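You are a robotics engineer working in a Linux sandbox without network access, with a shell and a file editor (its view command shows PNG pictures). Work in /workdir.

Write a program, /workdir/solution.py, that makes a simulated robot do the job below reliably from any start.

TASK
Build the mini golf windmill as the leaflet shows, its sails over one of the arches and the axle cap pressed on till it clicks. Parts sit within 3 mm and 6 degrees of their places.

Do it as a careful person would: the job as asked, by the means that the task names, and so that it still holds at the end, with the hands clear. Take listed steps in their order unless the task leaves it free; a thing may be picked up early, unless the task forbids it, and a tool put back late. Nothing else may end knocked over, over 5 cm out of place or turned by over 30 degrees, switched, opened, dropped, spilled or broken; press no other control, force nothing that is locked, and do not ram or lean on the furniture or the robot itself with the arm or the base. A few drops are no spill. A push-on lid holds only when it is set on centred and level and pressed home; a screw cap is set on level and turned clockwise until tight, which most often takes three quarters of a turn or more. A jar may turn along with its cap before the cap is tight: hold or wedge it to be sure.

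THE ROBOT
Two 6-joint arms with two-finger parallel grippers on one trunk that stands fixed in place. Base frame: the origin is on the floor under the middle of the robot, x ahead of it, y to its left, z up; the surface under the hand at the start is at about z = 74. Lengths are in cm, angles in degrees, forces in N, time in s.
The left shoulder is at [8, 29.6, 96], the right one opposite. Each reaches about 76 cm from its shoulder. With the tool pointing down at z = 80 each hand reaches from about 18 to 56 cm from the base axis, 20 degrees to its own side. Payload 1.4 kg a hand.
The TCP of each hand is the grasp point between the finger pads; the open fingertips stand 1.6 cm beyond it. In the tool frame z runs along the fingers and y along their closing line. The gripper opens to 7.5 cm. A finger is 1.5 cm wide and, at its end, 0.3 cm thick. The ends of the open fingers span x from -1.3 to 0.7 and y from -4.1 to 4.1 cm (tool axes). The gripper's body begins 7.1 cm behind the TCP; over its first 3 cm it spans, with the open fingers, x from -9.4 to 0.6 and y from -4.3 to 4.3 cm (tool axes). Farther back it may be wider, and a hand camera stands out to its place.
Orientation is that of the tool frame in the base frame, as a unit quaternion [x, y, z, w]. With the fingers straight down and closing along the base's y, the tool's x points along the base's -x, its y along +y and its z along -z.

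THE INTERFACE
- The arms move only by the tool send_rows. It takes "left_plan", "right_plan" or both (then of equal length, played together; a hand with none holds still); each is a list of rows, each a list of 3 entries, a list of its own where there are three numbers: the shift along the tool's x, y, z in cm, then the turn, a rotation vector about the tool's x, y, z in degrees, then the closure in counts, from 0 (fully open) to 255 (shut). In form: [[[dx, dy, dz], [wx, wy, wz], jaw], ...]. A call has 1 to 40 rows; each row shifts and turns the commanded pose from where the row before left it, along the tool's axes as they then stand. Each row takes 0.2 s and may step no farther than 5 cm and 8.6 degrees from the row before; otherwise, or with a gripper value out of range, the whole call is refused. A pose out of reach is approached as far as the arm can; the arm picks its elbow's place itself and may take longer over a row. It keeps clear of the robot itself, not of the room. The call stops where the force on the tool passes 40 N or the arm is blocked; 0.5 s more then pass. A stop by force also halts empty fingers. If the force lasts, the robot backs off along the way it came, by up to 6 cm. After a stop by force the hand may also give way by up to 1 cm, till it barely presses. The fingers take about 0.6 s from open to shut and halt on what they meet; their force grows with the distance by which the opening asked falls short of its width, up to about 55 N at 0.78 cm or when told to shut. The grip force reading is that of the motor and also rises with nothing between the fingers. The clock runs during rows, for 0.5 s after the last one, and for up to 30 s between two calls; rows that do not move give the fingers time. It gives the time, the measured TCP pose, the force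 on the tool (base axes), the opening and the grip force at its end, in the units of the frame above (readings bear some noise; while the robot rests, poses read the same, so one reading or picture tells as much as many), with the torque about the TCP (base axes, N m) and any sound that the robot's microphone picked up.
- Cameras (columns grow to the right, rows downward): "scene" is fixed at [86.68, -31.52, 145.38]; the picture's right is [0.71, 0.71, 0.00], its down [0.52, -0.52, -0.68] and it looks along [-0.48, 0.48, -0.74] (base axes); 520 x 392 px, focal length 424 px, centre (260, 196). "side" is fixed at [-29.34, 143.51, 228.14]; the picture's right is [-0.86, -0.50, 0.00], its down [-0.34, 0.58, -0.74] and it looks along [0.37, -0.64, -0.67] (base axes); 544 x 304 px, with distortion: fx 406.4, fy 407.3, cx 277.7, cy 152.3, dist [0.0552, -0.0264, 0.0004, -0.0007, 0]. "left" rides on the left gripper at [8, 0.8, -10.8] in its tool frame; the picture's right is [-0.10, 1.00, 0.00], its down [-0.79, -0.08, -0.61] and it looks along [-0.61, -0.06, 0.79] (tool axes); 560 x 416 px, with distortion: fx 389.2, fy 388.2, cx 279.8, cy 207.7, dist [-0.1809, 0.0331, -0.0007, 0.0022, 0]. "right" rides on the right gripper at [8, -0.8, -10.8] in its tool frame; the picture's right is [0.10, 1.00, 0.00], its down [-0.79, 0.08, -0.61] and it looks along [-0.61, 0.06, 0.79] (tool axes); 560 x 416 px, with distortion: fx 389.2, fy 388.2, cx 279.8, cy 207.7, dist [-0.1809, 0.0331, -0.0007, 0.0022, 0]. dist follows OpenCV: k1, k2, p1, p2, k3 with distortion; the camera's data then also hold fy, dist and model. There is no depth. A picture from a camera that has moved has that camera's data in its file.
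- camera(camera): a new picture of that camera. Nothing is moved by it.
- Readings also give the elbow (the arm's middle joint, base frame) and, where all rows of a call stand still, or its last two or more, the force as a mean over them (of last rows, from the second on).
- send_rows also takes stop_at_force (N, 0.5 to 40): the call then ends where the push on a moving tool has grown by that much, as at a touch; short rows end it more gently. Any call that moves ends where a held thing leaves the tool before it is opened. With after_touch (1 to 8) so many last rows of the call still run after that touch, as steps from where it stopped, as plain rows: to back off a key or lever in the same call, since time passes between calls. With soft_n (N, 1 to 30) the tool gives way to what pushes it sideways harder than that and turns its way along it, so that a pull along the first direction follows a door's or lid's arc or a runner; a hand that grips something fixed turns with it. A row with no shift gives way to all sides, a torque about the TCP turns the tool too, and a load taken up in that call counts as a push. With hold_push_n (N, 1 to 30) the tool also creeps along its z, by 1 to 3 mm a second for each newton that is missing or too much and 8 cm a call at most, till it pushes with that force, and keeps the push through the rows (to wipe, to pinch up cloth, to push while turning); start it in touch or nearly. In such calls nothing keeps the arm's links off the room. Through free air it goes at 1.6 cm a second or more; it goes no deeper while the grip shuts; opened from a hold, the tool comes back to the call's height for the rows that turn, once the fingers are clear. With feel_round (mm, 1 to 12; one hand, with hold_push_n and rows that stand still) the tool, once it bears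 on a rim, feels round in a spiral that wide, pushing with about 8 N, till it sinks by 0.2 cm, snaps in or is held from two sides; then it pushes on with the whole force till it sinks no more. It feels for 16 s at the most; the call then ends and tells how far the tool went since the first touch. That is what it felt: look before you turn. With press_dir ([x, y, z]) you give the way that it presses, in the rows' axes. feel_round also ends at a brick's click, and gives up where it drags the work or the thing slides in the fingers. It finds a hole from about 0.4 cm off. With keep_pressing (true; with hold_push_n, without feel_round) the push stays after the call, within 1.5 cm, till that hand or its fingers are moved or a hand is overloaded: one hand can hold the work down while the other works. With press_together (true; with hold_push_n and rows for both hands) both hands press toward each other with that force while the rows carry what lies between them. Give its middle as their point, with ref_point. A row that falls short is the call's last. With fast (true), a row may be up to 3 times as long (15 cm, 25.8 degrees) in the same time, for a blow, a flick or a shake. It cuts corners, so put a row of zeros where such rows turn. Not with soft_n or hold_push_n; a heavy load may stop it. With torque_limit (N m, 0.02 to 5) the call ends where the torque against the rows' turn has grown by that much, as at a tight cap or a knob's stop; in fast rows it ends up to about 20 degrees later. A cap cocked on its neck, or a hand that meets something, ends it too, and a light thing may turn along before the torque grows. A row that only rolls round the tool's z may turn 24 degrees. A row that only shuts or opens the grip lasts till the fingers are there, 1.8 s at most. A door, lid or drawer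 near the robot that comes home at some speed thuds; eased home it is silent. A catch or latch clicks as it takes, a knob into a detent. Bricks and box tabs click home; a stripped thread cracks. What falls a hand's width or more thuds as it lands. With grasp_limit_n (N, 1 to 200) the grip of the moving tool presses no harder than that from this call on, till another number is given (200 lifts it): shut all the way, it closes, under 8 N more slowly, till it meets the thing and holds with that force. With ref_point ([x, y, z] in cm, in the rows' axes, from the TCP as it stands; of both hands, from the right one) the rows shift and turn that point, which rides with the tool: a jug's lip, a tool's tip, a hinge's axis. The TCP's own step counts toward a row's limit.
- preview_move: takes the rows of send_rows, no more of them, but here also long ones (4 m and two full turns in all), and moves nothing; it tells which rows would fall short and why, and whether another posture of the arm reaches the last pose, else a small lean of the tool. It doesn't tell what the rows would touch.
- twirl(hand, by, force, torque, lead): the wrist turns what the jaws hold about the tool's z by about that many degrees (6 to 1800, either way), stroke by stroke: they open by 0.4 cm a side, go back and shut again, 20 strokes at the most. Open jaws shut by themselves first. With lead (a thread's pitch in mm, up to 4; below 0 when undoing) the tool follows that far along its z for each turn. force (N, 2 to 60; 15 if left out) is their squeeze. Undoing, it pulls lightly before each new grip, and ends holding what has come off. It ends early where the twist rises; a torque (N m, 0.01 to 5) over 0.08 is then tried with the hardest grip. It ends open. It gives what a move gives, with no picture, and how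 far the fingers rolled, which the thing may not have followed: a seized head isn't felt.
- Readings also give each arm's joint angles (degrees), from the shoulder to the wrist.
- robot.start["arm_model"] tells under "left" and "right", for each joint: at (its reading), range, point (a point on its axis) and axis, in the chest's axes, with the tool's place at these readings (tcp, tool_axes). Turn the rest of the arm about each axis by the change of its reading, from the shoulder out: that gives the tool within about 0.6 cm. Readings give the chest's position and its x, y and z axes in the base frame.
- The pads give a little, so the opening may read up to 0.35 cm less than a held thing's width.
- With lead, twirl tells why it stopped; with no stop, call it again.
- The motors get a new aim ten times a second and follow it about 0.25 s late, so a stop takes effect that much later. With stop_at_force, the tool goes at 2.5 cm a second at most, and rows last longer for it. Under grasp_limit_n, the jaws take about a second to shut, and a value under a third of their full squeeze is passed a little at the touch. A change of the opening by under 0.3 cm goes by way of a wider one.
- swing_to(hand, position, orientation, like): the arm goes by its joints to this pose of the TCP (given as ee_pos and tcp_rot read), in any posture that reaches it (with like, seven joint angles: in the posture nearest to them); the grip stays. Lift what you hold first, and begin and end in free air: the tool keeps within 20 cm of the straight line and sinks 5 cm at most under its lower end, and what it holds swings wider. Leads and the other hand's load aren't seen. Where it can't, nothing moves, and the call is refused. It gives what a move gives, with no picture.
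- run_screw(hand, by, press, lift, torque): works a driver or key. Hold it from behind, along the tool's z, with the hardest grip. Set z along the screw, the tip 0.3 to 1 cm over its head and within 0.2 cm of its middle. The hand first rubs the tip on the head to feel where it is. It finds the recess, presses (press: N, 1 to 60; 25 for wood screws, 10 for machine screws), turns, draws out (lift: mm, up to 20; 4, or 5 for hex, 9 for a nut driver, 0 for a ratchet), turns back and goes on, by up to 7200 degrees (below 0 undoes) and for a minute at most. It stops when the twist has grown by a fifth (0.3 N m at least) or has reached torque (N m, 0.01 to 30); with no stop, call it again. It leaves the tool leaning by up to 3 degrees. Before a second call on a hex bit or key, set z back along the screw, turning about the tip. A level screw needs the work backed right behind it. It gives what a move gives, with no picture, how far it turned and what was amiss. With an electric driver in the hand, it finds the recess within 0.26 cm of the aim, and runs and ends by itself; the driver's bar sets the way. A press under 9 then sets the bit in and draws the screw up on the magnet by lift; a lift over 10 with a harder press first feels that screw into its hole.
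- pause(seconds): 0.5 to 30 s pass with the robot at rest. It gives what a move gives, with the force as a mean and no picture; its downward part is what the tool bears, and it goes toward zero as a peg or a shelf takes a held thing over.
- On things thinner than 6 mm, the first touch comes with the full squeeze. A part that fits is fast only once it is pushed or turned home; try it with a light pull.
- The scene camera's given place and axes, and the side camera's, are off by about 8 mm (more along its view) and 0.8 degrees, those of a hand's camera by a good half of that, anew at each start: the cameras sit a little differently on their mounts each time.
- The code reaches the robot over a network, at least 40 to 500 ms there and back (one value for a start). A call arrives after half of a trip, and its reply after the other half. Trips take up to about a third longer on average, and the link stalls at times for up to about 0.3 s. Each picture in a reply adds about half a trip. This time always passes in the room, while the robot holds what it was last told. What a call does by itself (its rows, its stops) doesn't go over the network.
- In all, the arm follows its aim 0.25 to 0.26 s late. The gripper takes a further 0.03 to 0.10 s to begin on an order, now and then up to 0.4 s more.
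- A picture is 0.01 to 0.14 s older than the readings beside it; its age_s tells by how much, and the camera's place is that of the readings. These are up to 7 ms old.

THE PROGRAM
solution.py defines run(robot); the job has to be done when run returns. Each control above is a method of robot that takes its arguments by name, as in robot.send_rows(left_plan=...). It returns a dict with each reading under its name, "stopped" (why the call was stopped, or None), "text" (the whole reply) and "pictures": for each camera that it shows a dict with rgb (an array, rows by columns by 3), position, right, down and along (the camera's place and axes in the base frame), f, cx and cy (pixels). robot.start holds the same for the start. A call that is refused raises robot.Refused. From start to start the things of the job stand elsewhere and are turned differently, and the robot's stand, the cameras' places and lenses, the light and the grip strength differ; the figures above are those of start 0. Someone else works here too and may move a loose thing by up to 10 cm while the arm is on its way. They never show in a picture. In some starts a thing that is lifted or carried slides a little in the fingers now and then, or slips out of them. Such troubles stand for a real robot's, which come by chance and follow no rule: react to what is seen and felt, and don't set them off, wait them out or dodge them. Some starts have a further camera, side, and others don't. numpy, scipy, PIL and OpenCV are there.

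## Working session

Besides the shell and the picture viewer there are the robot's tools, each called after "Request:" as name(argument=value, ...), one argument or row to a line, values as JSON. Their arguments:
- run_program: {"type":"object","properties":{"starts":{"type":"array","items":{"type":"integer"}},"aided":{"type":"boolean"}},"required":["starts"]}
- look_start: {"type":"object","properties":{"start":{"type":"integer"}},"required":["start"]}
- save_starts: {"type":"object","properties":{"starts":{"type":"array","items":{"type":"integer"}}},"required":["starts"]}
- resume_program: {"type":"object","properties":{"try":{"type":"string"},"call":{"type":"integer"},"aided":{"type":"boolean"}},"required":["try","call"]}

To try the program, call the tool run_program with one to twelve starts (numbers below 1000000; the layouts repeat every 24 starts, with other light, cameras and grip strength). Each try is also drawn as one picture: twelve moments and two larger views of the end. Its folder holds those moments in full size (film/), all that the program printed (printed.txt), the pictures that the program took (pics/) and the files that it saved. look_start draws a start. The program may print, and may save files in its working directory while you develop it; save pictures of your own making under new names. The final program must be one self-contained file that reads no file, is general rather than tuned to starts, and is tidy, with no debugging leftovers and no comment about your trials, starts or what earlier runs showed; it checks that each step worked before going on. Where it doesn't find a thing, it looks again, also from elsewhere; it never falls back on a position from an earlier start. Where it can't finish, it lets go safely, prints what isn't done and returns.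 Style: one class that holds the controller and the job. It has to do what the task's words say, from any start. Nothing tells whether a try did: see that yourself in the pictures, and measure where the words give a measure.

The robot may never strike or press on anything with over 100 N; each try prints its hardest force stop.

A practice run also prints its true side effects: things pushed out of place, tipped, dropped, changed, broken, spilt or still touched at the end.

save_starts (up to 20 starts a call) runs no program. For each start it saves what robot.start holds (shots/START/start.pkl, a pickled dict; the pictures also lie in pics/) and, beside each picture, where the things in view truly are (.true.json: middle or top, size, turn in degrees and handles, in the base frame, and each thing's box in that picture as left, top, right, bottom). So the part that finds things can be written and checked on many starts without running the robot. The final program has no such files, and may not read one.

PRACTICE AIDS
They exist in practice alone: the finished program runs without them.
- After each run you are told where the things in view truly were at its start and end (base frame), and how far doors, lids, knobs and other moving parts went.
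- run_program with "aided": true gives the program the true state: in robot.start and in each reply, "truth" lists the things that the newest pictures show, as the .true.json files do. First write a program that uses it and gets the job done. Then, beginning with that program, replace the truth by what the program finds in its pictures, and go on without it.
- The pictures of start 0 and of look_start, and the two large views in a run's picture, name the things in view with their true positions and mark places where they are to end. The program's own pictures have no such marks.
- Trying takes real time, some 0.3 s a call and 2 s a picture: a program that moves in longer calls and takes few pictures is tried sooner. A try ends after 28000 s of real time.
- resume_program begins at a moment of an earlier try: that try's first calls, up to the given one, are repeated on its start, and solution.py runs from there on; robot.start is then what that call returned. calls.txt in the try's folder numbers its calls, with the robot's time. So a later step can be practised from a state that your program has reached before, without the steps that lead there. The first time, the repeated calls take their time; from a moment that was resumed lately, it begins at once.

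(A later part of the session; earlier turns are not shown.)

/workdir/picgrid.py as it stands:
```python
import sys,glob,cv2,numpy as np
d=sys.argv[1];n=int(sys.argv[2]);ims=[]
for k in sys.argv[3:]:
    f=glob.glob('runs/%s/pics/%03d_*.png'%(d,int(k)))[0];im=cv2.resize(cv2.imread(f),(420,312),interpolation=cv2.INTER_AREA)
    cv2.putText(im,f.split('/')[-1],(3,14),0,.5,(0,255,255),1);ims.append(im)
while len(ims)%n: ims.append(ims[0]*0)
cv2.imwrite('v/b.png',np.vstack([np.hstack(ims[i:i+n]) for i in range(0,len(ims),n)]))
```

View /workdir/v/b.png

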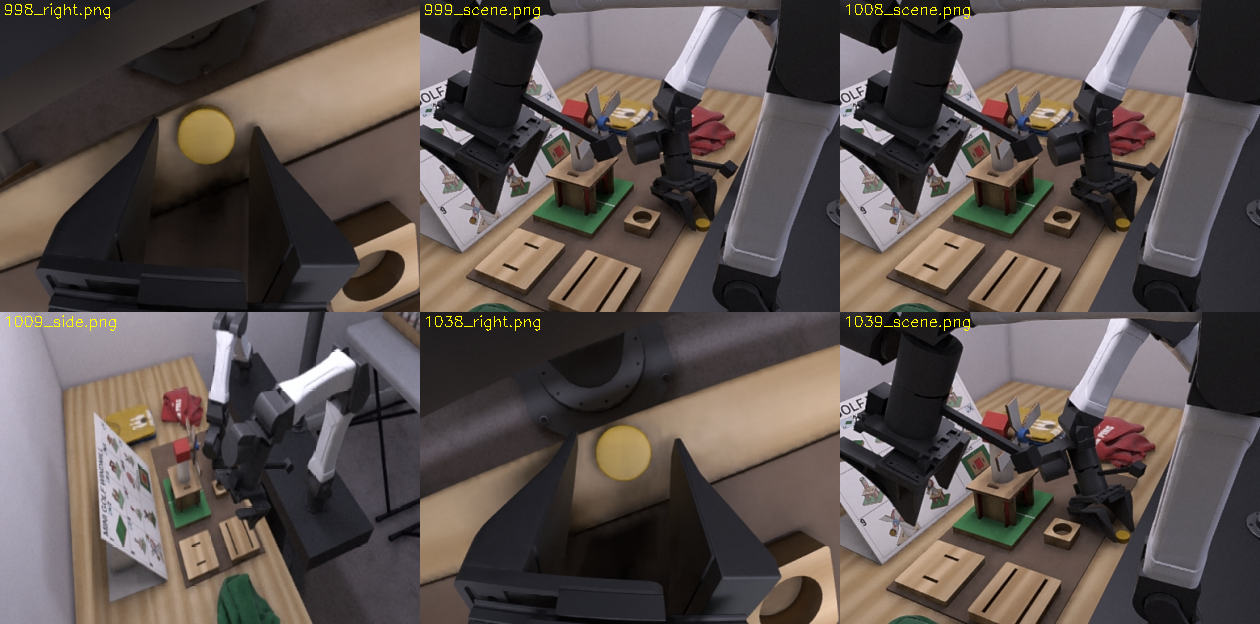

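Request:
run_program(
  starts=[290,294,298,299,301,304,305,307,308,309,310,311],
)

```text
start 290: the program ran to its end; ended at 1113 s after 1037 calls; force stops 0; side effects: none; picture: runs/058_start290/film.png
truly, at the start (base frame, cm): plain mill wall middle [47.0, 12.0, 80.0], turned 0.0 degrees; arched mill wall middle [28.5, 9.0, 78.7], turned -90.0 degrees; plain mill wall middle [47.0, 6.0, 80.0], turned 0.0 degrees; arched mill wall middle [34.5, 9.0, 78.7], turned -90.0 degrees; mill deck middle [48.0, -30.5, 76.0], turned -90.0 degrees; tower tube middle [21.2, 9.6, 78.8], turned -126.0 degrees; mill head middle [29.2, -9.5, 78.9], turned -90.0 degrees; cork spacer middle [20.6, -2.8, 74.8], turned -177.0 degrees; sail cross middle [32.5, -30.0, 75.5], turned -90.0 degrees; yellow axle cap middle [20.8, -7.2, 74.6], turned -171.0 degrees; green long-sleeved shirt middle [38.1, 30.1, 76.6], its own corners (two of the hem, then the upper outer ends) [[33.5, 29.5, 74.3], [33.0, 33.9, 74.1], [40.6, 36.2, 75.6], [46.0, 26.5, 74.4]], the middle of its top edge [41.4, 39.9, 74.2], 17% lying open; windmill base middle [45.5, -11.0, 75.5], turned -90.0 degrees; windmill work board middle [39.0, -11.0, 75.5], turned -90.0 degrees; red t-shirt middle [35.2, -53.0, 76.2], its own corners (two of the hem, then the upper outer ends) [[30.1, -55.4, 74.3], [35.6, -52.4, 74.2], [38.4, -59.2, 74.1], [30.8, -41.5, 74.1]], the middle of its top edge [39.7, -49.5, 74.2], 22% lying open; windmill leaflet middle [65.6, -6.8, 87.3], turned -89.0 degrees; folded t-shirt middle [61.1, -50.0, 77.1], turned -89.0 degrees
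truly, at the end (base frame, cm): plain mill wall middle [45.6, -7.2, 80.2], turned 0.0 degrees; arched mill wall middle [42.3, -11.0, 80.1], turned -90.0 degrees; plain mill wall middle [45.6, -14.8, 80.2], turned 0.0 degrees; arched mill wall middle [48.7, -11.0, 80.1], turned -90.0 degrees; mill deck middle [45.5, -10.9, 85.3], turned -90.0 degrees; tower tube middle [45.6, -10.9, 89.0], turned 178.0 degrees; mill head middle [43.3, -10.9, 95.3], turned -90.0 degrees; cork spacer middle [42.3, -10.9, 95.4], turned 90.0 degrees; sail cross middle [40.5, -10.9, 95.4], turned -91.0 degrees; yellow axle cap middle [38.8, -10.9, 95.5], turned -90.0 degrees; green long-sleeved shirt middle [38.1, 30.1, 76.6], its own corners (two of the hem, then the upper outer ends) [[33.5, 29.5, 74.3], [33.0, 33.9, 74.1], [40.6, 36.2, 75.6], [46.0, 26.5, 74.4]], the middle of its top edge [41.4, 39.9, 74.2], 17% lying open; red t-shirt middle [35.2, -53.0, 76.2], its own corners (two of the hem, then the upper outer ends) [[30.1, -55.4, 74.3], [35.6, -52.4, 74.2], [38.4, -59.2, 74.1], [30.8, -41.5, 74.1]], the middle of its top edge [39.7, -49.5, 74.2], 22% lying open; windmill base middle [45.5, -11.0, 75.5], turned -90.0 degrees; folded t-shirt middle [61.1, -50.0, 77.1], turned -89.0 degrees; folded t-shirt middle [61.0, -50.9, 75.0], turned -91.0 degrees; windmill work board middle [39.0, -11.0, 75.5], turned -90.0 degrees
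The windmill is built.

start 294: the program ran to its end; ended at 1114 s after 987 calls; force stops 0; side effects: none; picture: runs/058_start294/film.png
truly, at the start (base frame, cm): plain mill wall middle [47.0, 27.0, 80.0], turned 0.0 degrees; arched mill wall middle [28.5, 24.0, 78.7], turned -90.0 degrees; plain mill wall middle [47.0, 21.0, 80.0], turned 0.0 degrees; arched mill wall middle [34.5, 24.0, 78.7], turned -90.0 degrees; mill deck middle [48.0, -15.5, 76.0], turned -90.0 degrees; tower tube middle [53.6, 33.3, 78.8], turned 33.0 degrees; mill head middle [29.2, 5.5, 78.9], turned -90.0 degrees; cork spacer middle [21.0, -7.8, 74.8], turned 16.0 degrees; sail cross middle [32.5, -15.0, 75.5], turned -90.0 degrees; yellow axle cap middle [21.9, -0.6, 74.6], turned -153.0 degrees; green long-sleeved shirt middle [38.1, 45.1, 76.6], its own corners (two of the hem, then the upper outer ends) [[33.5, 44.5, 74.3], [33.0, 48.9, 74.1], [40.6, 51.2, 75.6], [46.0, 41.5, 74.4]], the middle of its top edge [41.4, 54.9, 74.2], 17% lying open; windmill base middle [45.5, 4.0, 75.5], turned -90.0 degrees; windmill work board middle [39.0, 4.0, 75.5], turned -90.0 degrees; red t-shirt middle [35.2, -38.0, 76.2], its own corners (two of the hem, then the upper outer ends) [[30.1, -40.3, 74.3], [35.6, -37.4, 74.2], [38.4, -44.2, 74.1], [30.8, -26.5, 74.1]], the middle of its top edge [39.7, -34.5, 74.2], 22% lying open; windmill leaflet middle [66.3, 1.8, 87.3], turned -88.0 degrees; folded t-shirt middle [61.1, -35.0, 77.1], turned -89.0 degrees
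truly, at the end (base frame, cm): plain mill wall middle [45.6, 7.8, 80.2], turned 0.0 degrees; arched mill wall middle [42.3, 4.0, 80.1], turned -90.0 degrees; plain mill wall middle [45.6, 0.2, 80.2], turned 0.0 degrees; arched mill wall middle [48.7, 4.0, 80.1], turned -90.0 degrees; mill deck middle [45.7, 3.9, 85.3], turned -90.0 degrees; tower tube middle [45.7, 3.9, 89.0], turned -27.0 degrees; mill head middle [43.4, 3.9, 95.3], turned -91.0 degrees; cork spacer middle [42.3, 3.9, 95.4], turned 89.0 degrees; sail cross middle [40.6, 4.0, 95.4], turned 89.0 degrees; yellow axle cap middle [38.9, 4.0, 95.5], turned -90.0 degrees; red t-shirt middle [35.2, -38.0, 76.2], its own corners (two of the hem, then the upper outer ends) [[30.1, -40.3, 74.3], [35.6, -37.4, 74.2], [38.4, -44.2, 74.1], [30.8, -26.5, 74.1]], the middle of its top edge [39.7, -34.5, 74.2], 22% lying open; green long-sleeved shirt middle [38.1, 45.1, 76.6], its own corners (two of the hem, then the upper outer ends) [[33.5, 44.5, 74.3], [33.0, 48.9, 74.1], [40.6, 51.2, 75.6], [46.0, 41.5, 74.4]], the middle of its top edge [41.4, 54.9, 74.2], 17% lying open; folded t-shirt middle [61.1, -35.0, 77.1], turned -89.0 degrees; folded t-shirt middle [61.0, -35.8, 75.0], turned -91.0 degrees; windmill work board middle [39.0, 4.0, 75.5], turned -90.0 degrees; windmill base middle [45.5, 4.0, 75.5], turned -90.0 degrees
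The windmill is built.

start 298: the program ran to its end; ended at 1591 s after 1359 calls; force stops 0; side effects: none; picture: runs/058_start298/film.png
truly, at the start (base frame, cm): plain mill wall middle [52.0, 22.0, 80.0], turned 0.0 degrees; arched mill wall middle [33.5, 19.0, 78.7], turned -90.0 degrees; plain mill wall middle [52.0, 16.0, 80.0], turned 0.0 degrees; arched mill wall middle [39.5, 19.0, 78.7], turned -90.0 degrees; mill deck middle [53.0, -20.5, 76.0], turned -90.0 degrees; tower tube middle [33.9, 7.1, 79.1], turned 162.0 degrees; mill head middle [34.2, 0.5, 78.9], turned -90.0 degrees; cork spacer middle [32.5, -6.0, 75.4], turned -90.0 degrees; sail cross middle [37.5, -20.0, 75.5], turned -90.0 degrees; yellow axle cap middle [27.1, 7.2, 74.6], turned -91.0 degrees; green long-sleeved shirt middle [43.1, 40.1, 76.6], its own corners (two of the hem, then the upper outer ends) [[38.5, 39.5, 74.3], [38.0, 43.9, 74.1], [45.6, 46.2, 75.6], [51.0, 36.5, 74.4]], the middle of its top edge [46.4, 49.9, 74.2], 17% lying open; windmill work board middle [44.0, -1.0, 75.5], turned -90.0 degrees; windmill base middle [50.5, -1.0, 75.5], turned -90.0 degrees; red t-shirt middle [40.2, -43.0, 76.2], its own corners (two of the hem, then the upper outer ends) [[35.1, -45.4, 74.3], [40.6, -42.4, 74.2], [43.4, -49.2, 74.1], [35.8, -31.5, 74.1]], the middle of its top edge [44.7, -39.5, 74.2], 22% lying open; windmill leaflet middle [72.3, -3.9, 87.3], turned -92.0 degrees
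truly, at the end (base frame, cm): plain mill wall middle [50.6, 2.8, 80.2], turned 0.0 degrees; arched mill wall middle [47.4, -1.0, 80.1], turned -90.0 degrees; plain mill wall middle [50.6, -4.8, 80.2], turned 0.0 degrees; arched mill wall middle [53.8, -1.0, 80.1], turned -90.0 degrees; mill deck middle [50.7, -1.0, 85.3], turned -90.0 degrees; tower tube middle [50.6, -1.0, 89.0], turned 101.0 degrees; mill head middle [48.3, -1.0, 95.3], turned -91.0 degrees; cork spacer middle [47.3, -1.0, 95.4], turned 89.0 degrees; sail cross middle [45.5, -0.9, 95.4], turned 88.0 degrees; yellow axle cap middle [43.8, -0.9, 95.5], turned -91.0 degrees; green long-sleeved shirt middle [43.1, 40.1, 76.6], its own corners (two of the hem, then the upper outer ends) [[38.5, 39.5, 74.3], [38.0, 43.9, 74.1], [45.6, 46.2, 75.6], [51.0, 36.5, 74.4]], the middle of its top edge [46.4, 49.9, 74.2], 17% lying open; red t-shirt middle [40.2, -43.0, 76.2], its own corners (two of the hem, then the upper outer ends) [[35.1, -45.4, 74.3], [40.6, -42.4, 74.2], [43.4, -49.2, 74.1], [35.8, -31.5, 74.1]], the middle of its top edge [44.7, -39.5, 74.2], 22% lying open; folded t-shirt middle [66.1, -40.0, 77.1], turned -89.0 degrees; folded t-shirt middle [66.0, -40.9, 75.0], turned -91.0 degrees; windmill work board middle [44.0, -1.0, 75.5], turned -90.0 degrees
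The windmill is built.

start 299: the program ran to its end; ended at 970 s after 925 calls; force stops 0; side effects: none; picture: runs/058_start299/film.png
truly, at the start (base frame, cm): plain mill wall middle [47.0, 12.0, 80.0], turned 0.0 degrees; arched mill wall middle [28.5, 9.0, 78.7], turned -90.0 degrees; plain mill wall middle [47.0, 6.0, 80.0], turned 0.0 degrees; arched mill wall middle [34.5, 9.0, 78.7], turned -90.0 degrees; mill deck middle [48.0, -30.5, 76.0], turned -90.0 degrees; tower tube middle [52.1, 23.8, 76.2], turned 172.0 degrees; mill head middle [29.2, -9.5, 78.9], turned -90.0 degrees; cork spacer middle [27.9, 19.6, 74.8], turned 14.0 degrees; sail cross middle [32.5, -30.0, 75.5], turned -90.0 degrees; yellow axle cap middle [27.8, -1.8, 75.2], turned 121.0 degrees; green long-sleeved shirt middle [38.1, 30.1, 76.6], its own corners (two of the hem, then the upper outer ends) [[33.5, 29.5, 74.3], [33.0, 33.9, 74.1], [40.6, 36.2, 75.6], [46.0, 26.5, 74.4]], the middle of its top edge [41.4, 39.9, 74.2], 17% lying open; windmill work board middle [39.0, -11.0, 75.5], turned -90.0 degrees; windmill base middle [45.5, -11.0, 75.5], turned -90.0 degrees; windmill leaflet middle [67.3, -14.8, 87.3], turned -96.0 degrees; red t-shirt middle [35.2, -53.0, 76.2], its own corners (two of the hem, then the upper outer ends) [[30.1, -55.4, 74.3], [35.6, -52.4, 74.2], [38.4, -59.2, 74.1], [30.8, -41.5, 74.1]], the middle of its top edge [39.7, -49.5, 74.2], 22% lying open
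truly, at the end (base frame, cm): plain mill wall middle [45.6, -7.2, 80.2], turned 0.0 degrees; arched mill wall middle [42.3, -11.0, 80.1], turned -90.0 degrees; plain mill wall middle [45.6, -14.8, 80.2], turned 0.0 degrees; arched mill wall middle [48.7, -11.0, 80.1], turned -90.0 degrees; mill deck middle [45.6, -11.0, 85.3], turned -90.0 degrees; tower tube middle [45.7, -11.1, 89.0], turned -60.0 degrees; mill head middle [43.3, -11.0, 95.3], turned -90.0 degrees; cork spacer middle [42.3, -11.0, 95.4], turned 90.0 degrees; sail cross middle [40.6, -11.0, 95.4], turned -91.0 degrees; yellow axle cap middle [38.9, -11.0, 95.5], turned 90.0 degrees; green long-sleeved shirt middle [38.1, 30.1, 76.6], its own corners (two of the hem, then the upper outer ends) [[33.5, 29.5, 74.3], [33.0, 33.9, 74.1], [40.6, 36.2, 75.6], [46.0, 26.5, 74.4]], the middle of its top edge [41.4, 39.9, 74.2], 17% lying open; red t-shirt middle [35.2, -53.0, 76.2], its own corners (two of the hem, then the upper outer ends) [[30.1, -55.4, 74.3], [35.6, -52.4, 74.2], [38.4, -59.2, 74.1], [30.8, -41.5, 74.1]], the middle of its top edge [39.7, -49.5, 74.2], 22% lying open; windmill base middle [45.5, -11.0, 75.5], turned -90.0 degrees; folded t-shirt middle [61.1, -50.0, 77.1], turned -89.0 degrees; folded t-shirt middle [61.0, -50.9, 75.0], turned -91.0 degrees; windmill work board middle [39.0, -11.0, 75.5], turned -90.0 degrees
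The windmill is built.

start 301: the program ran to its end; ended at 1067 s after 1046 calls; force stops 0; side effects: none; picture: runs/058_start301/film.png
truly, at the start (base frame, cm): plain mill wall middle [57.0, 17.0, 80.0], turned 0.0 degrees; arched mill wall middle [38.5, 14.0, 78.7], turned -90.0 degrees; plain mill wall middle [57.0, 11.0, 80.0], turned 0.0 degrees; arched mill wall middle [44.5, 14.0, 78.7], turned -90.0 degrees; mill deck middle [58.0, -25.5, 76.0], turned -90.0 degrees; tower tube middle [40.9, -13.7, 79.1], turned -7.0 degrees; mill head middle [39.2, -4.5, 78.9], turned -90.0 degrees; cork spacer middle [32.4, 7.3, 74.8], turned 6.0 degrees; sail cross middle [42.5, -25.0, 75.5], turned -90.0 degrees; yellow axle cap middle [49.8, 6.6, 75.2], turned 12.0 degrees; green long-sleeved shirt middle [48.1, 35.1, 76.6], its own corners (two of the hem, then the upper outer ends) [[43.5, 34.5, 74.3], [43.0, 38.9, 74.1], [50.6, 41.2, 75.6], [56.0, 31.5, 74.4]], the middle of its top edge [51.4, 44.9, 74.2], 17% lying open; red t-shirt middle [45.2, -48.0, 76.2], its own corners (two of the hem, then the upper outer ends) [[40.1, -50.4, 74.3], [45.6, -47.4, 74.2], [48.4, -54.2, 74.1], [40.8, -36.5, 74.1]], the middle of its top edge [49.7, -44.5, 74.2], 22% lying open; windmill base middle [55.5, -6.0, 75.5], turned -90.0 degrees; windmill work board middle [49.0, -6.0, 75.5], turned -90.0 degrees; folded t-shirt middle [71.1, -45.0, 77.1], turned -89.0 degrees
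truly, at the end (base frame, cm): plain mill wall middle [55.5, -2.2, 80.2], turned 0.0 degrees; arched mill wall middle [52.3, -6.0, 80.1], turned -90.0 degrees; plain mill wall middle [55.6, -9.8, 80.2], turned 0.0 degrees; arched mill wall middle [58.7, -6.0, 80.1], turned -90.0 degrees; mill deck middle [55.6, -5.9, 85.3], turned -90.0 degrees; tower tube middle [55.7, -5.9, 89.0], turned -58.0 degrees; mill head middle [53.3, -5.9, 95.3], turned -89.0 degrees; cork spacer middle [52.3, -6.0, 95.4], turned -89.0 degrees; sail cross middle [50.6, -6.0, 95.4], turned 91.0 degrees; yellow axle cap middle [48.9, -6.0, 95.5], turned -89.0 degrees; green long-sleeved shirt middle [48.1, 35.1, 76.6], its own corners (two of the hem, then the upper outer ends) [[43.5, 34.5, 74.3], [43.0, 38.9, 74.1], [50.6, 41.2, 75.6], [56.0, 31.5, 74.4]], the middle of its top edge [51.4, 44.9, 74.2], 17% lying open; red t-shirt middle [45.2, -48.0, 76.2], its own corners (two of the hem, then the upper outer ends) [[40.1, -50.4, 74.3], [45.6, -47.4, 74.2], [48.4, -54.2, 74.1], [40.8, -36.5, 74.1]], the middle of its top edge [49.7, -44.5, 74.2], 22% lying open; windmill base middle [55.5, -6.0, 75.5], turned -90.0 degrees; folded t-shirt middle [71.1, -45.0, 77.1], turned -89.0 degrees
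The windmill is built.

start 304: the program ran to its end; ended at 1272 s after 1060 calls; force stops 0; side effects: none; picture: runs/058_start304/film.png
truly, at the start (base frame, cm): plain mill wall middle [57.0, 32.0, 80.0], turned 0.0 degrees; arched mill wall middle [38.5, 29.0, 78.7], turned -90.0 degrees; plain mill wall middle [57.0, 26.0, 80.0], turned 0.0 degrees; arched mill wall middle [44.5, 29.0, 78.7], turned -90.0 degrees; mill deck middle [58.0, -10.5, 76.0], turned -90.0 degrees; tower tube middle [37.9, 19.5, 79.1], turned -177.0 degrees; mill head middle [39.2, 10.5, 78.9], turned -90.0 degrees; cork spacer middle [40.6, 1.8, 75.4], turned 136.0 degrees; sail cross middle [37.6, -11.0, 75.5], turned -175.0 degrees; yellow axle cap middle [31.1, 1.7, 74.6], turned 167.0 degrees; windmill work board middle [49.0, 9.0, 75.5], turned -90.0 degrees; windmill base middle [55.5, 9.0, 75.5], turned -90.0 degrees; green long-sleeved shirt middle [48.1, 50.1, 76.6], its own corners (two of the hem, then the upper outer ends) [[43.5, 49.5, 74.3], [43.0, 53.9, 74.1], [50.6, 56.2, 75.6], [56.0, 46.5, 74.4]], the middle of its top edge [51.4, 59.9, 74.2], 17% lying open; red t-shirt middle [45.2, -33.0, 76.2], its own corners (two of the hem, then the upper outer ends) [[40.1, -35.4, 74.3], [45.6, -32.4, 74.2], [48.4, -39.2, 74.1], [40.8, -21.5, 74.1]], the middle of its top edge [49.7, -29.5, 74.2], 22% lying open
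truly, at the end (base frame, cm): plain mill wall middle [55.5, 12.8, 80.2], turned 0.0 degrees; arched mill wall middle [52.3, 9.0, 80.1], turned -90.0 degrees; plain mill wall middle [55.5, 5.2, 80.2], turned 0.0 degrees; arched mill wall middle [58.7, 9.0, 80.1], turned -90.0 degrees; mill deck middle [55.4, 8.9, 85.3], turned -90.0 degrees; tower tube middle [55.4, 8.9, 89.0], turned 123.0 degrees; mill head middle [53.1, 9.0, 95.3], turned -90.0 degrees; cork spacer middle [52.1, 9.0, 95.4], turned -90.0 degrees; sail cross middle [50.3, 9.0, 95.4], turned 90.0 degrees; yellow axle cap middle [48.7, 9.0, 95.5], turned -90.0 degrees; red t-shirt middle [45.2, -33.0, 76.2], its own corners (two of the hem, then the upper outer ends) [[40.1, -35.4, 74.3], [45.6, -32.4, 74.2], [48.4, -39.2, 74.1], [40.8, -21.5, 74.1]], the middle of its top edge [49.7, -29.5, 74.2], 22% lying open; green long-sleeved shirt middle [48.1, 50.1, 76.6], its own corners (two of the hem, then the upper outer ends) [[43.5, 49.5, 74.3], [43.0, 53.9, 74.1], [50.6, 56.2, 75.6], [56.0, 46.5, 74.4]], the middle of its top edge [51.4, 59.9, 74.2], 17% lying open; windmill work board middle [49.0, 9.0, 75.5], turned -90.0 degrees; windmill base middle [55.5, 9.0, 75.5], turned -90.0 degrees; folded t-shirt middle [71.1, -30.0, 77.1], turned -89.0 degrees; folded t-shirt middle [71.0, -30.9, 75.0], turned -91.0 degrees
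The windmill is built.

start 305: the program ran to its end; ended at 1096 s after 1104 calls; force stops 0; side effects: none; picture: runs/058_start305/film.png
truly, at the start (base frame, cm): plain mill wall middle [47.0, 27.0, 80.0], turned 0.0 degrees; arched mill wall middle [28.5, 24.0, 78.7], turned -90.0 degrees; plain mill wall middle [47.0, 21.0, 80.0], turned 0.0 degrees; arched mill wall middle [34.5, 24.0, 78.7], turned -90.0 degrees; mill deck middle [48.0, -15.5, 76.0], turned -90.0 degrees; tower tube middle [30.5, 13.5, 79.1], turned -90.0 degrees; mill head middle [29.2, 5.5, 78.9], turned -90.0 degrees; cork spacer middle [20.6, 18.8, 74.8], turned -156.0 degrees; sail cross middle [32.5, -15.0, 75.5], turned -90.0 degrees; yellow axle cap middle [22.5, 13.7, 74.6], turned 138.0 degrees; windmill work board middle [39.0, 4.0, 75.5], turned -90.0 degrees; windmill base middle [45.5, 4.0, 75.5], turned -90.0 degrees; green long-sleeved shirt middle [38.1, 45.1, 76.6], its own corners (two of the hem, then the upper outer ends) [[33.5, 44.5, 74.3], [33.0, 48.9, 74.1], [40.6, 51.2, 75.6], [46.0, 41.5, 74.4]], the middle of its top edge [41.4, 54.9, 74.2], 17% lying open; red t-shirt middle [35.2, -38.0, 76.2], its own corners (two of the hem, then the upper outer ends) [[30.1, -40.4, 74.3], [35.6, -37.4, 74.2], [38.4, -44.2, 74.1], [30.8, -26.5, 74.1]], the middle of its top edge [39.7, -34.5, 74.2], 22% lying open; windmill leaflet middle [67.3, 4.4, 87.3], turned -86.0 degrees; folded t-shirt middle [61.1, -35.0, 77.1], turned -89.0 degrees
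truly, at the end (base frame, cm): plain mill wall middle [45.6, 7.8, 80.2], turned 0.0 degrees; arched mill wall middle [42.3, 4.0, 80.1], turned -90.0 degrees; plain mill wall middle [45.6, 0.2, 80.2], turned 0.0 degrees; arched mill wall middle [48.7, 4.0, 80.1], turned -90.0 degrees; mill deck middle [45.6, 4.0, 85.3], turned -90.0 degrees; tower tube middle [45.7, 4.0, 89.0], turned -14.0 degrees; mill head middle [43.3, 4.0, 95.3], turned -91.0 degrees; cork spacer middle [42.3, 4.0, 95.4], turned -91.0 degrees; sail cross middle [40.6, 4.0, 95.4], turned 92.0 degrees; yellow axle cap middle [38.9, 4.0, 95.5], turned 89.0 degrees; red t-shirt middle [35.2, -38.0, 76.2], its own corners (two of the hem, then the upper outer ends) [[30.1, -40.4, 74.3], [35.6, -37.4, 74.2], [38.4, -44.2, 74.1], [30.8, -26.5, 74.1]], the middle of its top edge [39.7, -34.5, 74.2], 22% lying open; green long-sleeved shirt middle [38.1, 45.1, 76.6], its own corners (two of the hem, then the upper outer ends) [[33.5, 44.5, 74.3], [33.0, 48.9, 74.1], [40.6, 51.2, 75.6], [46.0, 41.5, 74.4]], the middle of its top edge [41.4, 54.9, 74.2], 17% lying open; folded t-shirt middle [61.1, -35.0, 77.1], turned -89.0 degrees; folded t-shirt middle [61.0, -35.9, 75.0], turned -91.0 degrees; windmill work board middle [39.0, 4.0, 75.5], turned -90.0 degrees; windmill base middle [45.5, 4.0, 75.5], turned -90.0 degrees
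Setback: the deck isn't seen where it was
The windmill is built.

start 307: the program ran to its end; ended at 1165 s after 1085 calls; force stops 0; side effects: none; picture: runs/058_start307/film.png
truly, at the start (base frame, cm): plain mill wall middle [52.0, 17.0, 80.0], turned 0.0 degrees; arched mill wall middle [33.5, 14.0, 78.7], turned -90.0 degrees; plain mill wall middle [52.0, 11.0, 80.0], turned 0.0 degrees; arched mill wall middle [39.5, 14.0, 78.7], turned -90.0 degrees; mill deck middle [53.0, -25.5, 76.0], turned -90.0 degrees; tower tube middle [26.4, 12.8, 78.5], turned 133.0 degrees; mill head middle [34.2, -4.5, 78.9], turned -90.0 degrees; cork spacer middle [39.3, 23.0, 74.8], turned -178.0 degrees; sail cross middle [37.5, -25.0, 75.5], turned -90.0 degrees; yellow axle cap middle [25.9, -20.9, 74.6], turned -3.0 degrees; green long-sleeved shirt middle [43.1, 35.1, 76.6], its own corners (two of the hem, then the upper outer ends) [[38.5, 34.5, 74.3], [38.0, 38.9, 74.1], [45.6, 41.2, 75.6], [51.0, 31.5, 74.4]], the middle of its top edge [46.4, 44.9, 74.2], 17% lying open; windmill base middle [50.5, -6.0, 75.5], turned -90.0 degrees; windmill work board middle [44.0, -6.0, 75.5], turned -90.0 degrees; red t-shirt middle [40.2, -48.0, 76.2], its own corners (two of the hem, then the upper outer ends) [[35.1, -50.4, 74.3], [40.6, -47.4, 74.2], [43.4, -54.2, 74.1], [35.8, -36.5, 74.1]], the middle of its top edge [44.7, -44.5, 74.2], 22% lying open; windmill leaflet middle [72.9, -5.3, 87.3], turned -85.0 degrees
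truly, at the end (base frame, cm): plain mill wall middle [50.5, -2.2, 80.2], turned 0.0 degrees; arched mill wall middle [47.3, -6.0, 80.1], turned -90.0 degrees; plain mill wall middle [50.5, -9.8, 80.2], turned 0.0 degrees; arched mill wall middle [53.7, -6.0, 80.1], turned -90.0 degrees; mill deck middle [50.5, -6.0, 85.3], turned -90.0 degrees; tower tube middle [50.4, -6.0, 89.0], turned 91.0 degrees; mill head middle [48.2, -6.0, 95.3], turned -90.0 degrees; cork spacer middle [47.2, -5.9, 95.4], turned -90.0 degrees; sail cross middle [45.4, -5.9, 95.4], turned 90.0 degrees; yellow axle cap middle [43.7, -5.9, 95.5], turned -90.0 degrees; green long-sleeved shirt middle [43.1, 35.1, 76.6], its own corners (two of the hem, then the upper outer ends) [[38.5, 34.5, 74.3], [38.0, 38.9, 74.1], [45.6, 41.2, 75.6], [51.0, 31.5, 74.4]], the middle of its top edge [46.4, 44.9, 74.2], 17% lying open; red t-shirt middle [40.2, -48.0, 76.2], its own corners (two of the hem, then the upper outer ends) [[35.1, -50.4, 74.3], [40.6, -47.4, 74.2], [43.4, -54.2, 74.1], [35.8, -36.5, 74.1]], the middle of its top edge [44.7, -44.5, 74.2], 22% lying open; folded t-shirt middle [66.1, -45.0, 77.1], turned -89.0 degrees; folded t-shirt middle [66.0, -45.9, 75.0], turned -91.0 degrees; windmill base middle [50.5, -6.0, 75.5], turned -90.0 degrees
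Setback: the spacer isn't seen where it was
The windmill is built.

start 308: the program ran to its end; ended at 1421 s after 1067 calls; force stops 0; side effects: none; picture: runs/058_start308/film.png
truly, at the start (base frame, cm): plain mill wall middle [57.0, 32.0, 80.0], turned 0.0 degrees; arched mill wall middle [38.5, 29.0, 78.7], turned -90.0 degrees; plain mill wall middle [57.0, 26.0, 80.0], turned 0.0 degrees; arched mill wall middle [44.5, 29.0, 78.7], turned -90.0 degrees; mill deck middle [58.0, -10.5, 76.0], turned -90.0 degrees; tower tube middle [44.0, 17.4, 79.1], turned 82.0 degrees; mill head middle [39.2, 10.5, 78.9], turned -90.0 degrees; cork spacer middle [30.6, 17.0, 74.8], turned -78.0 degrees; sail cross middle [42.5, -10.0, 75.5], turned -90.0 degrees; yellow axle cap middle [31.0, 0.7, 74.6], turned -106.0 degrees; windmill work board middle [49.0, 9.0, 75.5], turned -90.0 degrees; windmill base middle [55.5, 9.0, 75.5], turned -90.0 degrees; green long-sleeved shirt middle [48.1, 50.1, 76.6], its own corners (two of the hem, then the upper outer ends) [[43.5, 49.5, 74.3], [43.0, 53.9, 74.1], [50.6, 56.2, 75.6], [56.0, 46.5, 74.4]], the middle of its top edge [51.4, 59.9, 74.2], 17% lying open; red t-shirt middle [45.2, -33.0, 76.2], its own corners (two of the hem, then the upper outer ends) [[40.1, -35.4, 74.3], [45.6, -32.4, 74.2], [48.4, -39.2, 74.1], [40.8, -21.5, 74.1]], the middle of its top edge [49.7, -29.5, 74.2], 22% lying open
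truly, at the end (base frame, cm): plain mill wall middle [55.5, 12.7, 80.2], turned 0.0 degrees; arched mill wall middle [52.3, 8.9, 80.1], turned -90.0 degrees; plain mill wall middle [55.5, 5.1, 80.2], turned 0.0 degrees; arched mill wall middle [58.7, 8.9, 80.1], turned -90.0 degrees; mill deck middle [55.5, 8.9, 85.3], turned -90.0 degrees; tower tube middle [55.4, 8.9, 89.0], turned 125.0 degrees; mill head middle [53.1, 8.9, 95.3], turned -93.0 degrees; cork spacer middle [52.1, 9.0, 95.4], turned -93.0 degrees; sail cross middle [50.4, 9.1, 95.4], turned 87.0 degrees; yellow axle cap middle [48.6, 9.1, 95.5], turned -93.0 degrees; red t-shirt middle [45.2, -33.0, 76.2], its own corners (two of the hem, then the upper outer ends) [[40.1, -35.4, 74.3], [45.6, -32.4, 74.2], [48.4, -39.2, 74.1], [40.8, -21.5, 74.1]], the middle of its top edge [49.7, -29.5, 74.2], 22% lying open; green long-sleeved shirt middle [48.1, 50.1, 76.6], its own corners (two of the hem, then the upper outer ends) [[43.5, 49.5, 74.3], [43.0, 53.9, 74.1], [50.6, 56.2, 75.6], [56.0, 46.5, 74.4]], the middle of its top edge [51.4, 59.9, 74.2], 17% lying open; windmill work board middle [49.0, 9.0, 75.5], turned -90.0 degrees; windmill base middle [55.5, 9.0, 75.5], turned -90.0 degrees; folded t-shirt middle [71.1, -30.0, 77.1], turned -89.0 degrees; folded t-shirt middle [71.0, -30.9, 75.0], turned -91.0 degrees
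The windmill is built.

start 309: the program ran to its end; ended at 1305 s after 1006 calls; force stops 0; side effects: none; picture: runs/058_start309/film.png
truly, at the start (base frame, cm): plain mill wall middle [47.0, 17.0, 80.0], turned 0.0 degrees; arched mill wall middle [28.5, 14.0, 78.7], turned -90.0 degrees; plain mill wall middle [47.0, 11.0, 80.0], turned 0.0 degrees; arched mill wall middle [34.5, 14.0, 78.7], turned -90.0 degrees; mill deck middle [48.0, -25.5, 76.0], turned -90.0 degrees; tower tube middle [56.5, 19.5, 78.8], turned -170.0 degrees; mill head middle [29.2, -4.5, 78.9], turned -90.0 degrees; cork spacer middle [21.6, -13.1, 74.8], turned -167.0 degrees; sail cross middle [32.5, -25.0, 75.5], turned -90.0 degrees; yellow axle cap middle [30.4, -13.1, 75.2], turned -108.0 degrees; green long-sleeved shirt middle [38.1, 35.1, 76.6], its own corners (two of the hem, then the upper outer ends) [[33.5, 34.5, 74.3], [33.0, 38.9, 74.1], [40.6, 41.2, 75.6], [46.0, 31.5, 74.4]], the middle of its top edge [41.4, 44.9, 74.2], 17% lying open; windmill base middle [45.5, -6.0, 75.5], turned -90.0 degrees; windmill work board middle [39.0, -6.0, 75.5], turned -90.0 degrees; red t-shirt middle [35.2, -48.0, 76.2], its own corners (two of the hem, then the upper outer ends) [[30.1, -50.4, 74.3], [35.6, -47.4, 74.2], [38.4, -54.2, 74.1], [30.8, -36.5, 74.1]], the middle of its top edge [39.7, -44.5, 74.2], 22% lying open; windmill leaflet middle [67.5, -6.7, 87.3], turned -85.0 degrees; folded t-shirt middle [61.1, -45.0, 77.1], turned -89.0 degrees
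truly, at the end (base frame, cm): plain mill wall middle [45.5, -2.2, 80.2], turned 0.0 degrees; arched mill wall middle [42.3, -6.1, 80.1], turned -90.0 degrees; plain mill wall middle [45.5, -9.8, 80.2], turned 0.0 degrees; arched mill wall middle [48.7, -6.0, 80.1], turned -90.0 degrees; mill deck middle [45.5, -6.1, 85.3], turned -90.0 degrees; tower tube middle [45.5, -6.0, 89.0], turned 149.0 degrees; mill head middle [43.2, -6.0, 95.3], turned -90.0 degrees; cork spacer middle [42.1, -6.0, 95.4], turned -90.0 degrees; sail cross middle [40.4, -6.0, 95.4], turned -91.0 degrees; yellow axle cap middle [38.7, -6.0, 95.5], turned -90.0 degrees; green long-sleeved shirt middle [38.1, 35.1, 76.6], its own corners (two of the hem, then the upper outer ends) [[33.5, 34.5, 74.3], [33.0, 38.9, 74.1], [40.6, 41.2, 75.6], [46.0, 31.5, 74.4]], the middle of its top edge [41.4, 44.9, 74.2], 17% lying open; red t-shirt middle [35.2, -48.0, 76.2], its own corners (two of the hem, then the upper outer ends) [[30.1, -50.4, 74.3], [35.6, -47.4, 74.2], [38.4, -54.2, 74.1], [30.8, -36.5, 74.1]], the middle of its top edge [39.7, -44.5, 74.2], 22% lying open; folded t-shirt middle [61.1, -45.0, 77.1], turned -89.0 degrees; folded t-shirt middle [61.0, -45.9, 75.0], turned -91.0 degrees; windmill base middle [45.5, -6.0, 75.5], turned -90.0 degrees; windmill work board middle [39.0, -6.0, 75.5], turned -90.0 degrees
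The windmill is built.

start 310: the program ran to its end; ended at 1479 s after 1048 calls; force stops 0; side effects: none; picture: runs/058_start310/film.png
truly, at the start (base frame, cm): plain mill wall middle [52.0, 17.0, 80.0], turned 0.0 degrees; arched mill wall middle [33.5, 14.0, 78.7], turned -90.0 degrees; plain mill wall middle [52.0, 11.0, 80.0], turned 0.0 degrees; arched mill wall middle [39.5, 14.0, 78.7], turned -90.0 degrees; mill deck middle [53.0, -25.5, 76.0], turned -90.0 degrees; tower tube middle [35.7, 4.7, 79.1], turned -94.0 degrees; mill head middle [34.2, -4.5, 78.9], turned -90.0 degrees; cork spacer middle [27.0, 16.5, 74.8], turned 88.0 degrees; sail cross middle [32.1, -24.4, 75.5], turned -84.0 degrees; yellow axle cap middle [44.6, -23.6, 75.2], turned -136.0 degrees; green long-sleeved shirt middle [43.1, 35.1, 76.6], its own corners (two of the hem, then the upper outer ends) [[38.5, 34.5, 74.3], [38.0, 38.9, 74.1], [45.6, 41.2, 75.6], [51.0, 31.5, 74.4]], the middle of its top edge [46.4, 44.9, 74.2], 17% lying open; windmill work board middle [44.0, -6.0, 75.5], turned -90.0 degrees; windmill base middle [50.5, -6.0, 75.5], turned -90.0 degrees; red t-shirt middle [40.2, -48.0, 76.2], its own corners (two of the hem, then the upper outer ends) [[35.1, -50.4, 74.3], [40.6, -47.4, 74.2], [43.4, -54.2, 74.1], [35.8, -36.5, 74.1]], the middle of its top edge [44.7, -44.5, 74.2], 22% lying open
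truly, at the end (base frame, cm): plain mill wall middle [50.6, -2.2, 80.2], turned 0.0 degrees; arched mill wall middle [47.4, -6.0, 80.1], turned -90.0 degrees; plain mill wall middle [50.6, -9.8, 80.2], turned 0.0 degrees; arched mill wall middle [53.7, -6.0, 80.1], turned -90.0 degrees; mill deck middle [50.5, -5.9, 85.3], turned -90.0 degrees; tower tube middle [50.6, -5.9, 89.0], turned -138.0 degrees; mill head middle [48.2, -5.9, 95.3], turned -91.0 degrees; cork spacer middle [47.2, -5.9, 95.4], turned 89.0 degrees; sail cross middle [45.5, -5.8, 95.4], turned -91.0 degrees; yellow axle cap middle [43.8, -5.8, 95.5], turned -91.0 degrees; green long-sleeved shirt middle [43.1, 35.1, 76.6], its own corners (two of the hem, then the upper outer ends) [[38.5, 34.5, 74.3], [38.0, 38.9, 74.1], [45.6, 41.2, 75.6], [51.0, 31.5, 74.4]], the middle of its top edge [46.4, 44.9, 74.2], 17% lying open; red t-shirt middle [40.2, -48.0, 76.2], its own corners (two of the hem, then the upper outer ends) [[35.1, -50.4, 74.3], [40.6, -47.4, 74.2], [43.4, -54.2, 74.1], [35.8, -36.5, 74.1]], the middle of its top edge [44.7, -44.5, 74.2], 22% lying open; folded t-shirt middle [66.1, -45.0, 77.1], turned -89.0 degrees; folded t-shirt middle [66.0, -45.9, 75.0], turned -91.0 degrees; windmill base middle [50.5, -6.0, 75.5], turned -90.0 degrees
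The windmill is built.

start 311: the program ran to its end; ended at 1240 s after 1041 calls; force stops 0; side effects: none; picture: runs/058_start311/film.png
truly, at the start (base frame, cm): plain mill wall middle [52.0, 32.0, 80.0], turned 0.0 degrees; arched mill wall middle [33.5, 29.0, 78.7], turned -90.0 degrees; plain mill wall middle [52.0, 26.0, 80.0], turned 0.0 degrees; arched mill wall middle [39.5, 29.0, 78.7], turned -90.0 degrees; mill deck middle [53.0, -10.5, 76.0], turned -90.0 degrees; tower tube middle [26.6, 20.1, 78.8], turned 129.0 degrees; mill head middle [34.2, 10.5, 78.9], turned -90.0 degrees; cork spacer middle [26.7, 0.4, 74.8], turned 134.0 degrees; sail cross middle [37.5, -10.0, 75.5], turned -90.0 degrees; yellow axle cap middle [26.3, 27.8, 74.6], turned -1.0 degrees; windmill work board middle [44.0, 9.0, 75.5], turned -90.0 degrees; windmill base middle [50.5, 9.0, 75.5], turned -90.0 degrees; green long-sleeved shirt middle [43.1, 50.1, 76.6], its own corners (two of the hem, then the upper outer ends) [[38.5, 49.5, 74.3], [38.0, 53.9, 74.1], [45.6, 56.2, 75.6], [51.0, 46.5, 74.4]], the middle of its top edge [46.4, 59.9, 74.2], 17% lying open; red t-shirt middle [40.2, -33.0, 76.2], its own corners (two of the hem, then the upper outer ends) [[35.1, -35.4, 74.3], [40.6, -32.4, 74.2], [43.4, -39.2, 74.1], [35.8, -21.5, 74.1]], the middle of its top edge [44.7, -29.5, 74.2], 22% lying open; windmill leaflet middle [72.8, 5.3, 87.3], turned -90.0 degrees
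truly, at the end (base frame, cm): plain mill wall middle [50.6, 12.8, 80.2], turned 0.0 degrees; arched mill wall middle [47.3, 9.0, 80.1], turned -90.0 degrees; plain mill wall middle [50.5, 5.2, 80.2], turned 0.0 degrees; arched mill wall middle [53.7, 9.0, 80.1], turned -90.0 degrees; mill deck middle [50.6, 9.1, 85.3], turned -90.0 degrees; tower tube middle [50.6, 9.1, 89.0], turned 82.0 degrees; mill head middle [48.3, 9.0, 95.3], turned -88.0 degrees; cork spacer middle [47.3, 9.0, 95.4], turned 92.0 degrees; sail cross middle [45.5, 9.0, 95.4], turned 91.0 degrees; yellow axle cap middle [43.8, 8.9, 95.5], turned -88.0 degrees; red t-shirt middle [40.2, -33.0, 76.2], its own corners (two of the hem, then the upper outer ends) [[35.1, -35.4, 74.3], [40.6, -32.4, 74.2], [43.4, -39.2, 74.1], [35.8, -21.5, 74.1]], the middle of its top edge [44.7, -29.5, 74.2], 22% lying open; green long-sleeved shirt middle [43.1, 50.1, 76.6], its own corners (two of the hem, then the upper outer ends) [[38.5, 49.5, 74.3], [38.0, 53.9, 74.1], [45.6, 56.2, 75.6], [51.0, 46.5, 74.4]], the middle of its top edge [46.4, 59.9, 74.2], 17% lying open; windmill work board middle [44.0, 9.0, 75.5], turned -90.0 degrees; folded t-shirt middle [66.1, -30.0, 77.1], turned -89.0 degrees; windmill base middle [50.5, 9.0, 75.5], turned -90.0 degrees; folded t-shirt middle [66.0, -30.9, 75.0], turned -91.0 degrees
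The windmill is built.
```

```bash
cd /workdir && for s in 305 307 298; do echo "$s: $(ls runs/058_start$s/pics | grep 'scene.png' | sort -n | sed 's/_scene.png//' | tr '\n' ' ')"; done; cmp solution.py runs/058_start311/solution.py && echo "solution.py is the file that was run"; grep -nE "#|\"\"\"" solution.py | grep -iE "\bstart [0-9]|trial run|earlier run|tried|practice|debug|layout" ; grep -nE "open\(|np\.load|imread|imwrite|pickle|truth" solution.py | grep -v "self.open\|def open"; grep -n "print(" solution.py; sed -n 1,32p solution.py
```

```text
305: 000 001 011 057 137 210 316 427 436 443 445 450 453 537 617 692 783 916 924 934 1090 
307: 000 001 011 058 229 326 438 544 614 698 774 790 797 799 804 807 908 994 1008 
298: 000 001 012 059 154 226 346 453 524 605 682 787 889 903 960 968 980 993 1004 1017 1031 1096 1354 
solution.py is the file that was run
2197:                print(f"Setback: {trouble}")
2212:        print(f"Not done: {', '.join(missing)}." if missing else "The windmill is built.")
"""Builds the mini golf windmill with two arms, guided by edge models fitted to the pictures.

Lengths are in cm, joint angles in radians and poses are 4 x 4 matrices. "World" is the frame of the
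work board: its origin lies on the table under the board's middle, x points away from the robot.
"""
import contextlib
import functools
import itertools
import re
from types import SimpleNamespace as Record

import cv2
import numpy as np
from scipy import ndimage
from scipy.linalg import block_diag
from scipy.sparse.csgraph import dijkstra
from scipy.spatial.transform import Rotation

# ---------------------------------------------------------------- geometry

EYE = np.eye(3)
X, Y, Z = EYE
DEGREE = np.pi / 180
norm, inv = np.linalg.norm, np.linalg.inv


def unit(v):
    return v / (norm(v, axis=-1, keepdims=True) + 1e-12)


def rot(w):
    """Rotation matrices of rotation vectors."""
```

```bash
cd /workdir && python3 picgrid.py 058_start305 3 427 436 453 && cp v/b.png v/c1.png; python3 picgrid.py 058_start307 3 774 790 807 && cp v/b.png v/c2.png; python3 picgrid.py 058_start298 3 903 1096 1354; python3 - <<'E'
import cv2,numpy as np
cv2.imwrite('/workdir/v/d.png',np.vstack([cv2.imread('/workdir/v/%s.png'%n) for n in ('c1','c2','b')]))
E
ls runs/058_start298/pics | grep png | sort -n | awk -F_ '$1>1096' | sed 's/.png//; s/_left/L/; s/_right/R/' | tr '\n' ' '
```

```text
1097_side 1104L 1111L 1128L 1129R 1136L 1137R 1145L 1146R 1152L 1153R 1164L 1165R 1170L 1171R 1180L 1181R 1186L 1187R 1194L 1195R 1204L 1205R 1211L 1212R 1220L 1221R 1229L 1230R 1237L 1238R 1249L 1250R 1256L 1257R 1266L 1267R 1270L 1271R 1274L 1275R 1282L 1283R 1289L 1290R 1317L 1318R 1320L 1321R 1327L 1328R 1331L 1332R 1336L 1337R 1343R 1348R 1352R 1354_scene 1355_side 1360R 1366R 1377L 1378R 1385L 1386R 1391L 1392R 1396L 1397R 1404R 1408R 1413R 
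```

View /workdir/v/d.png

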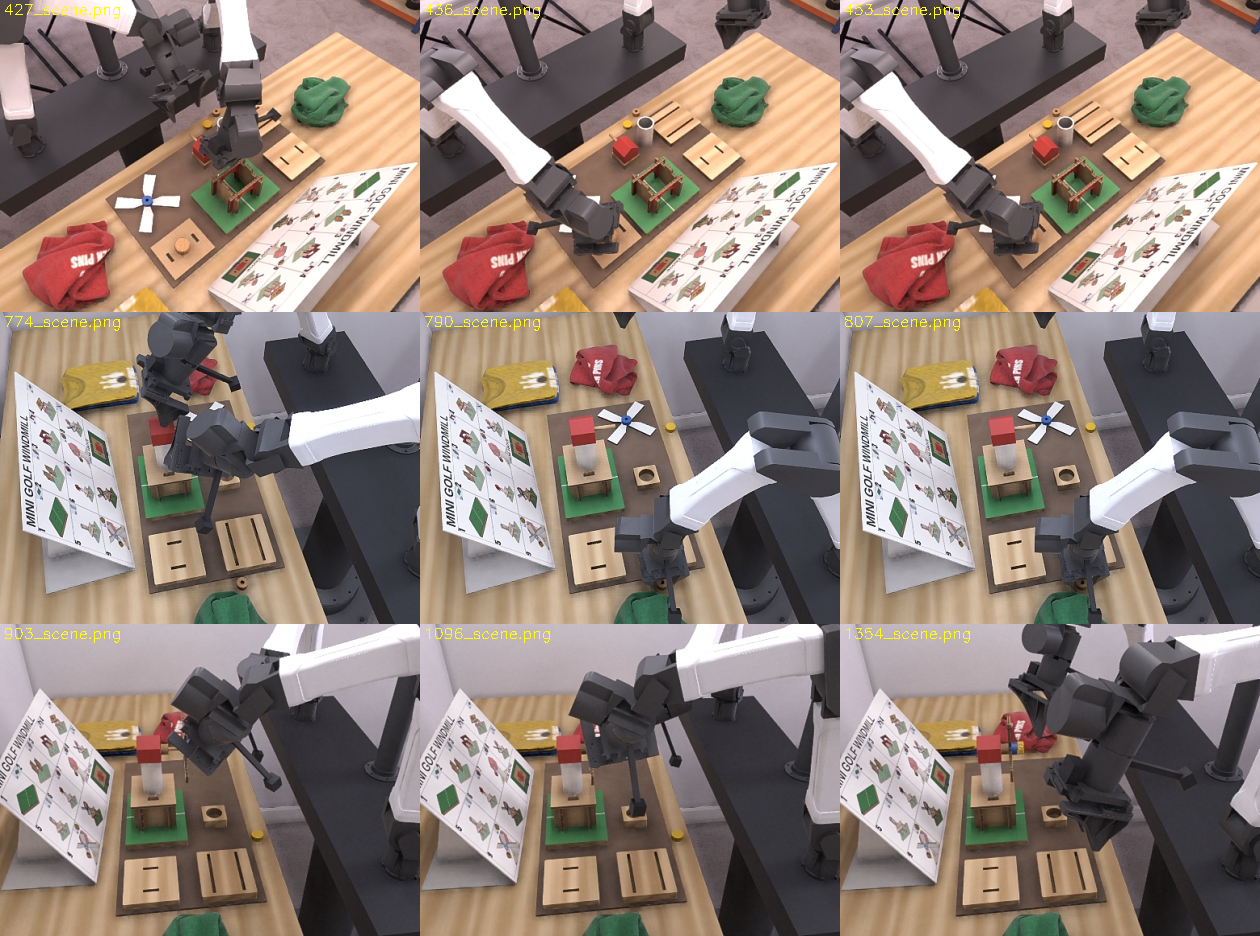

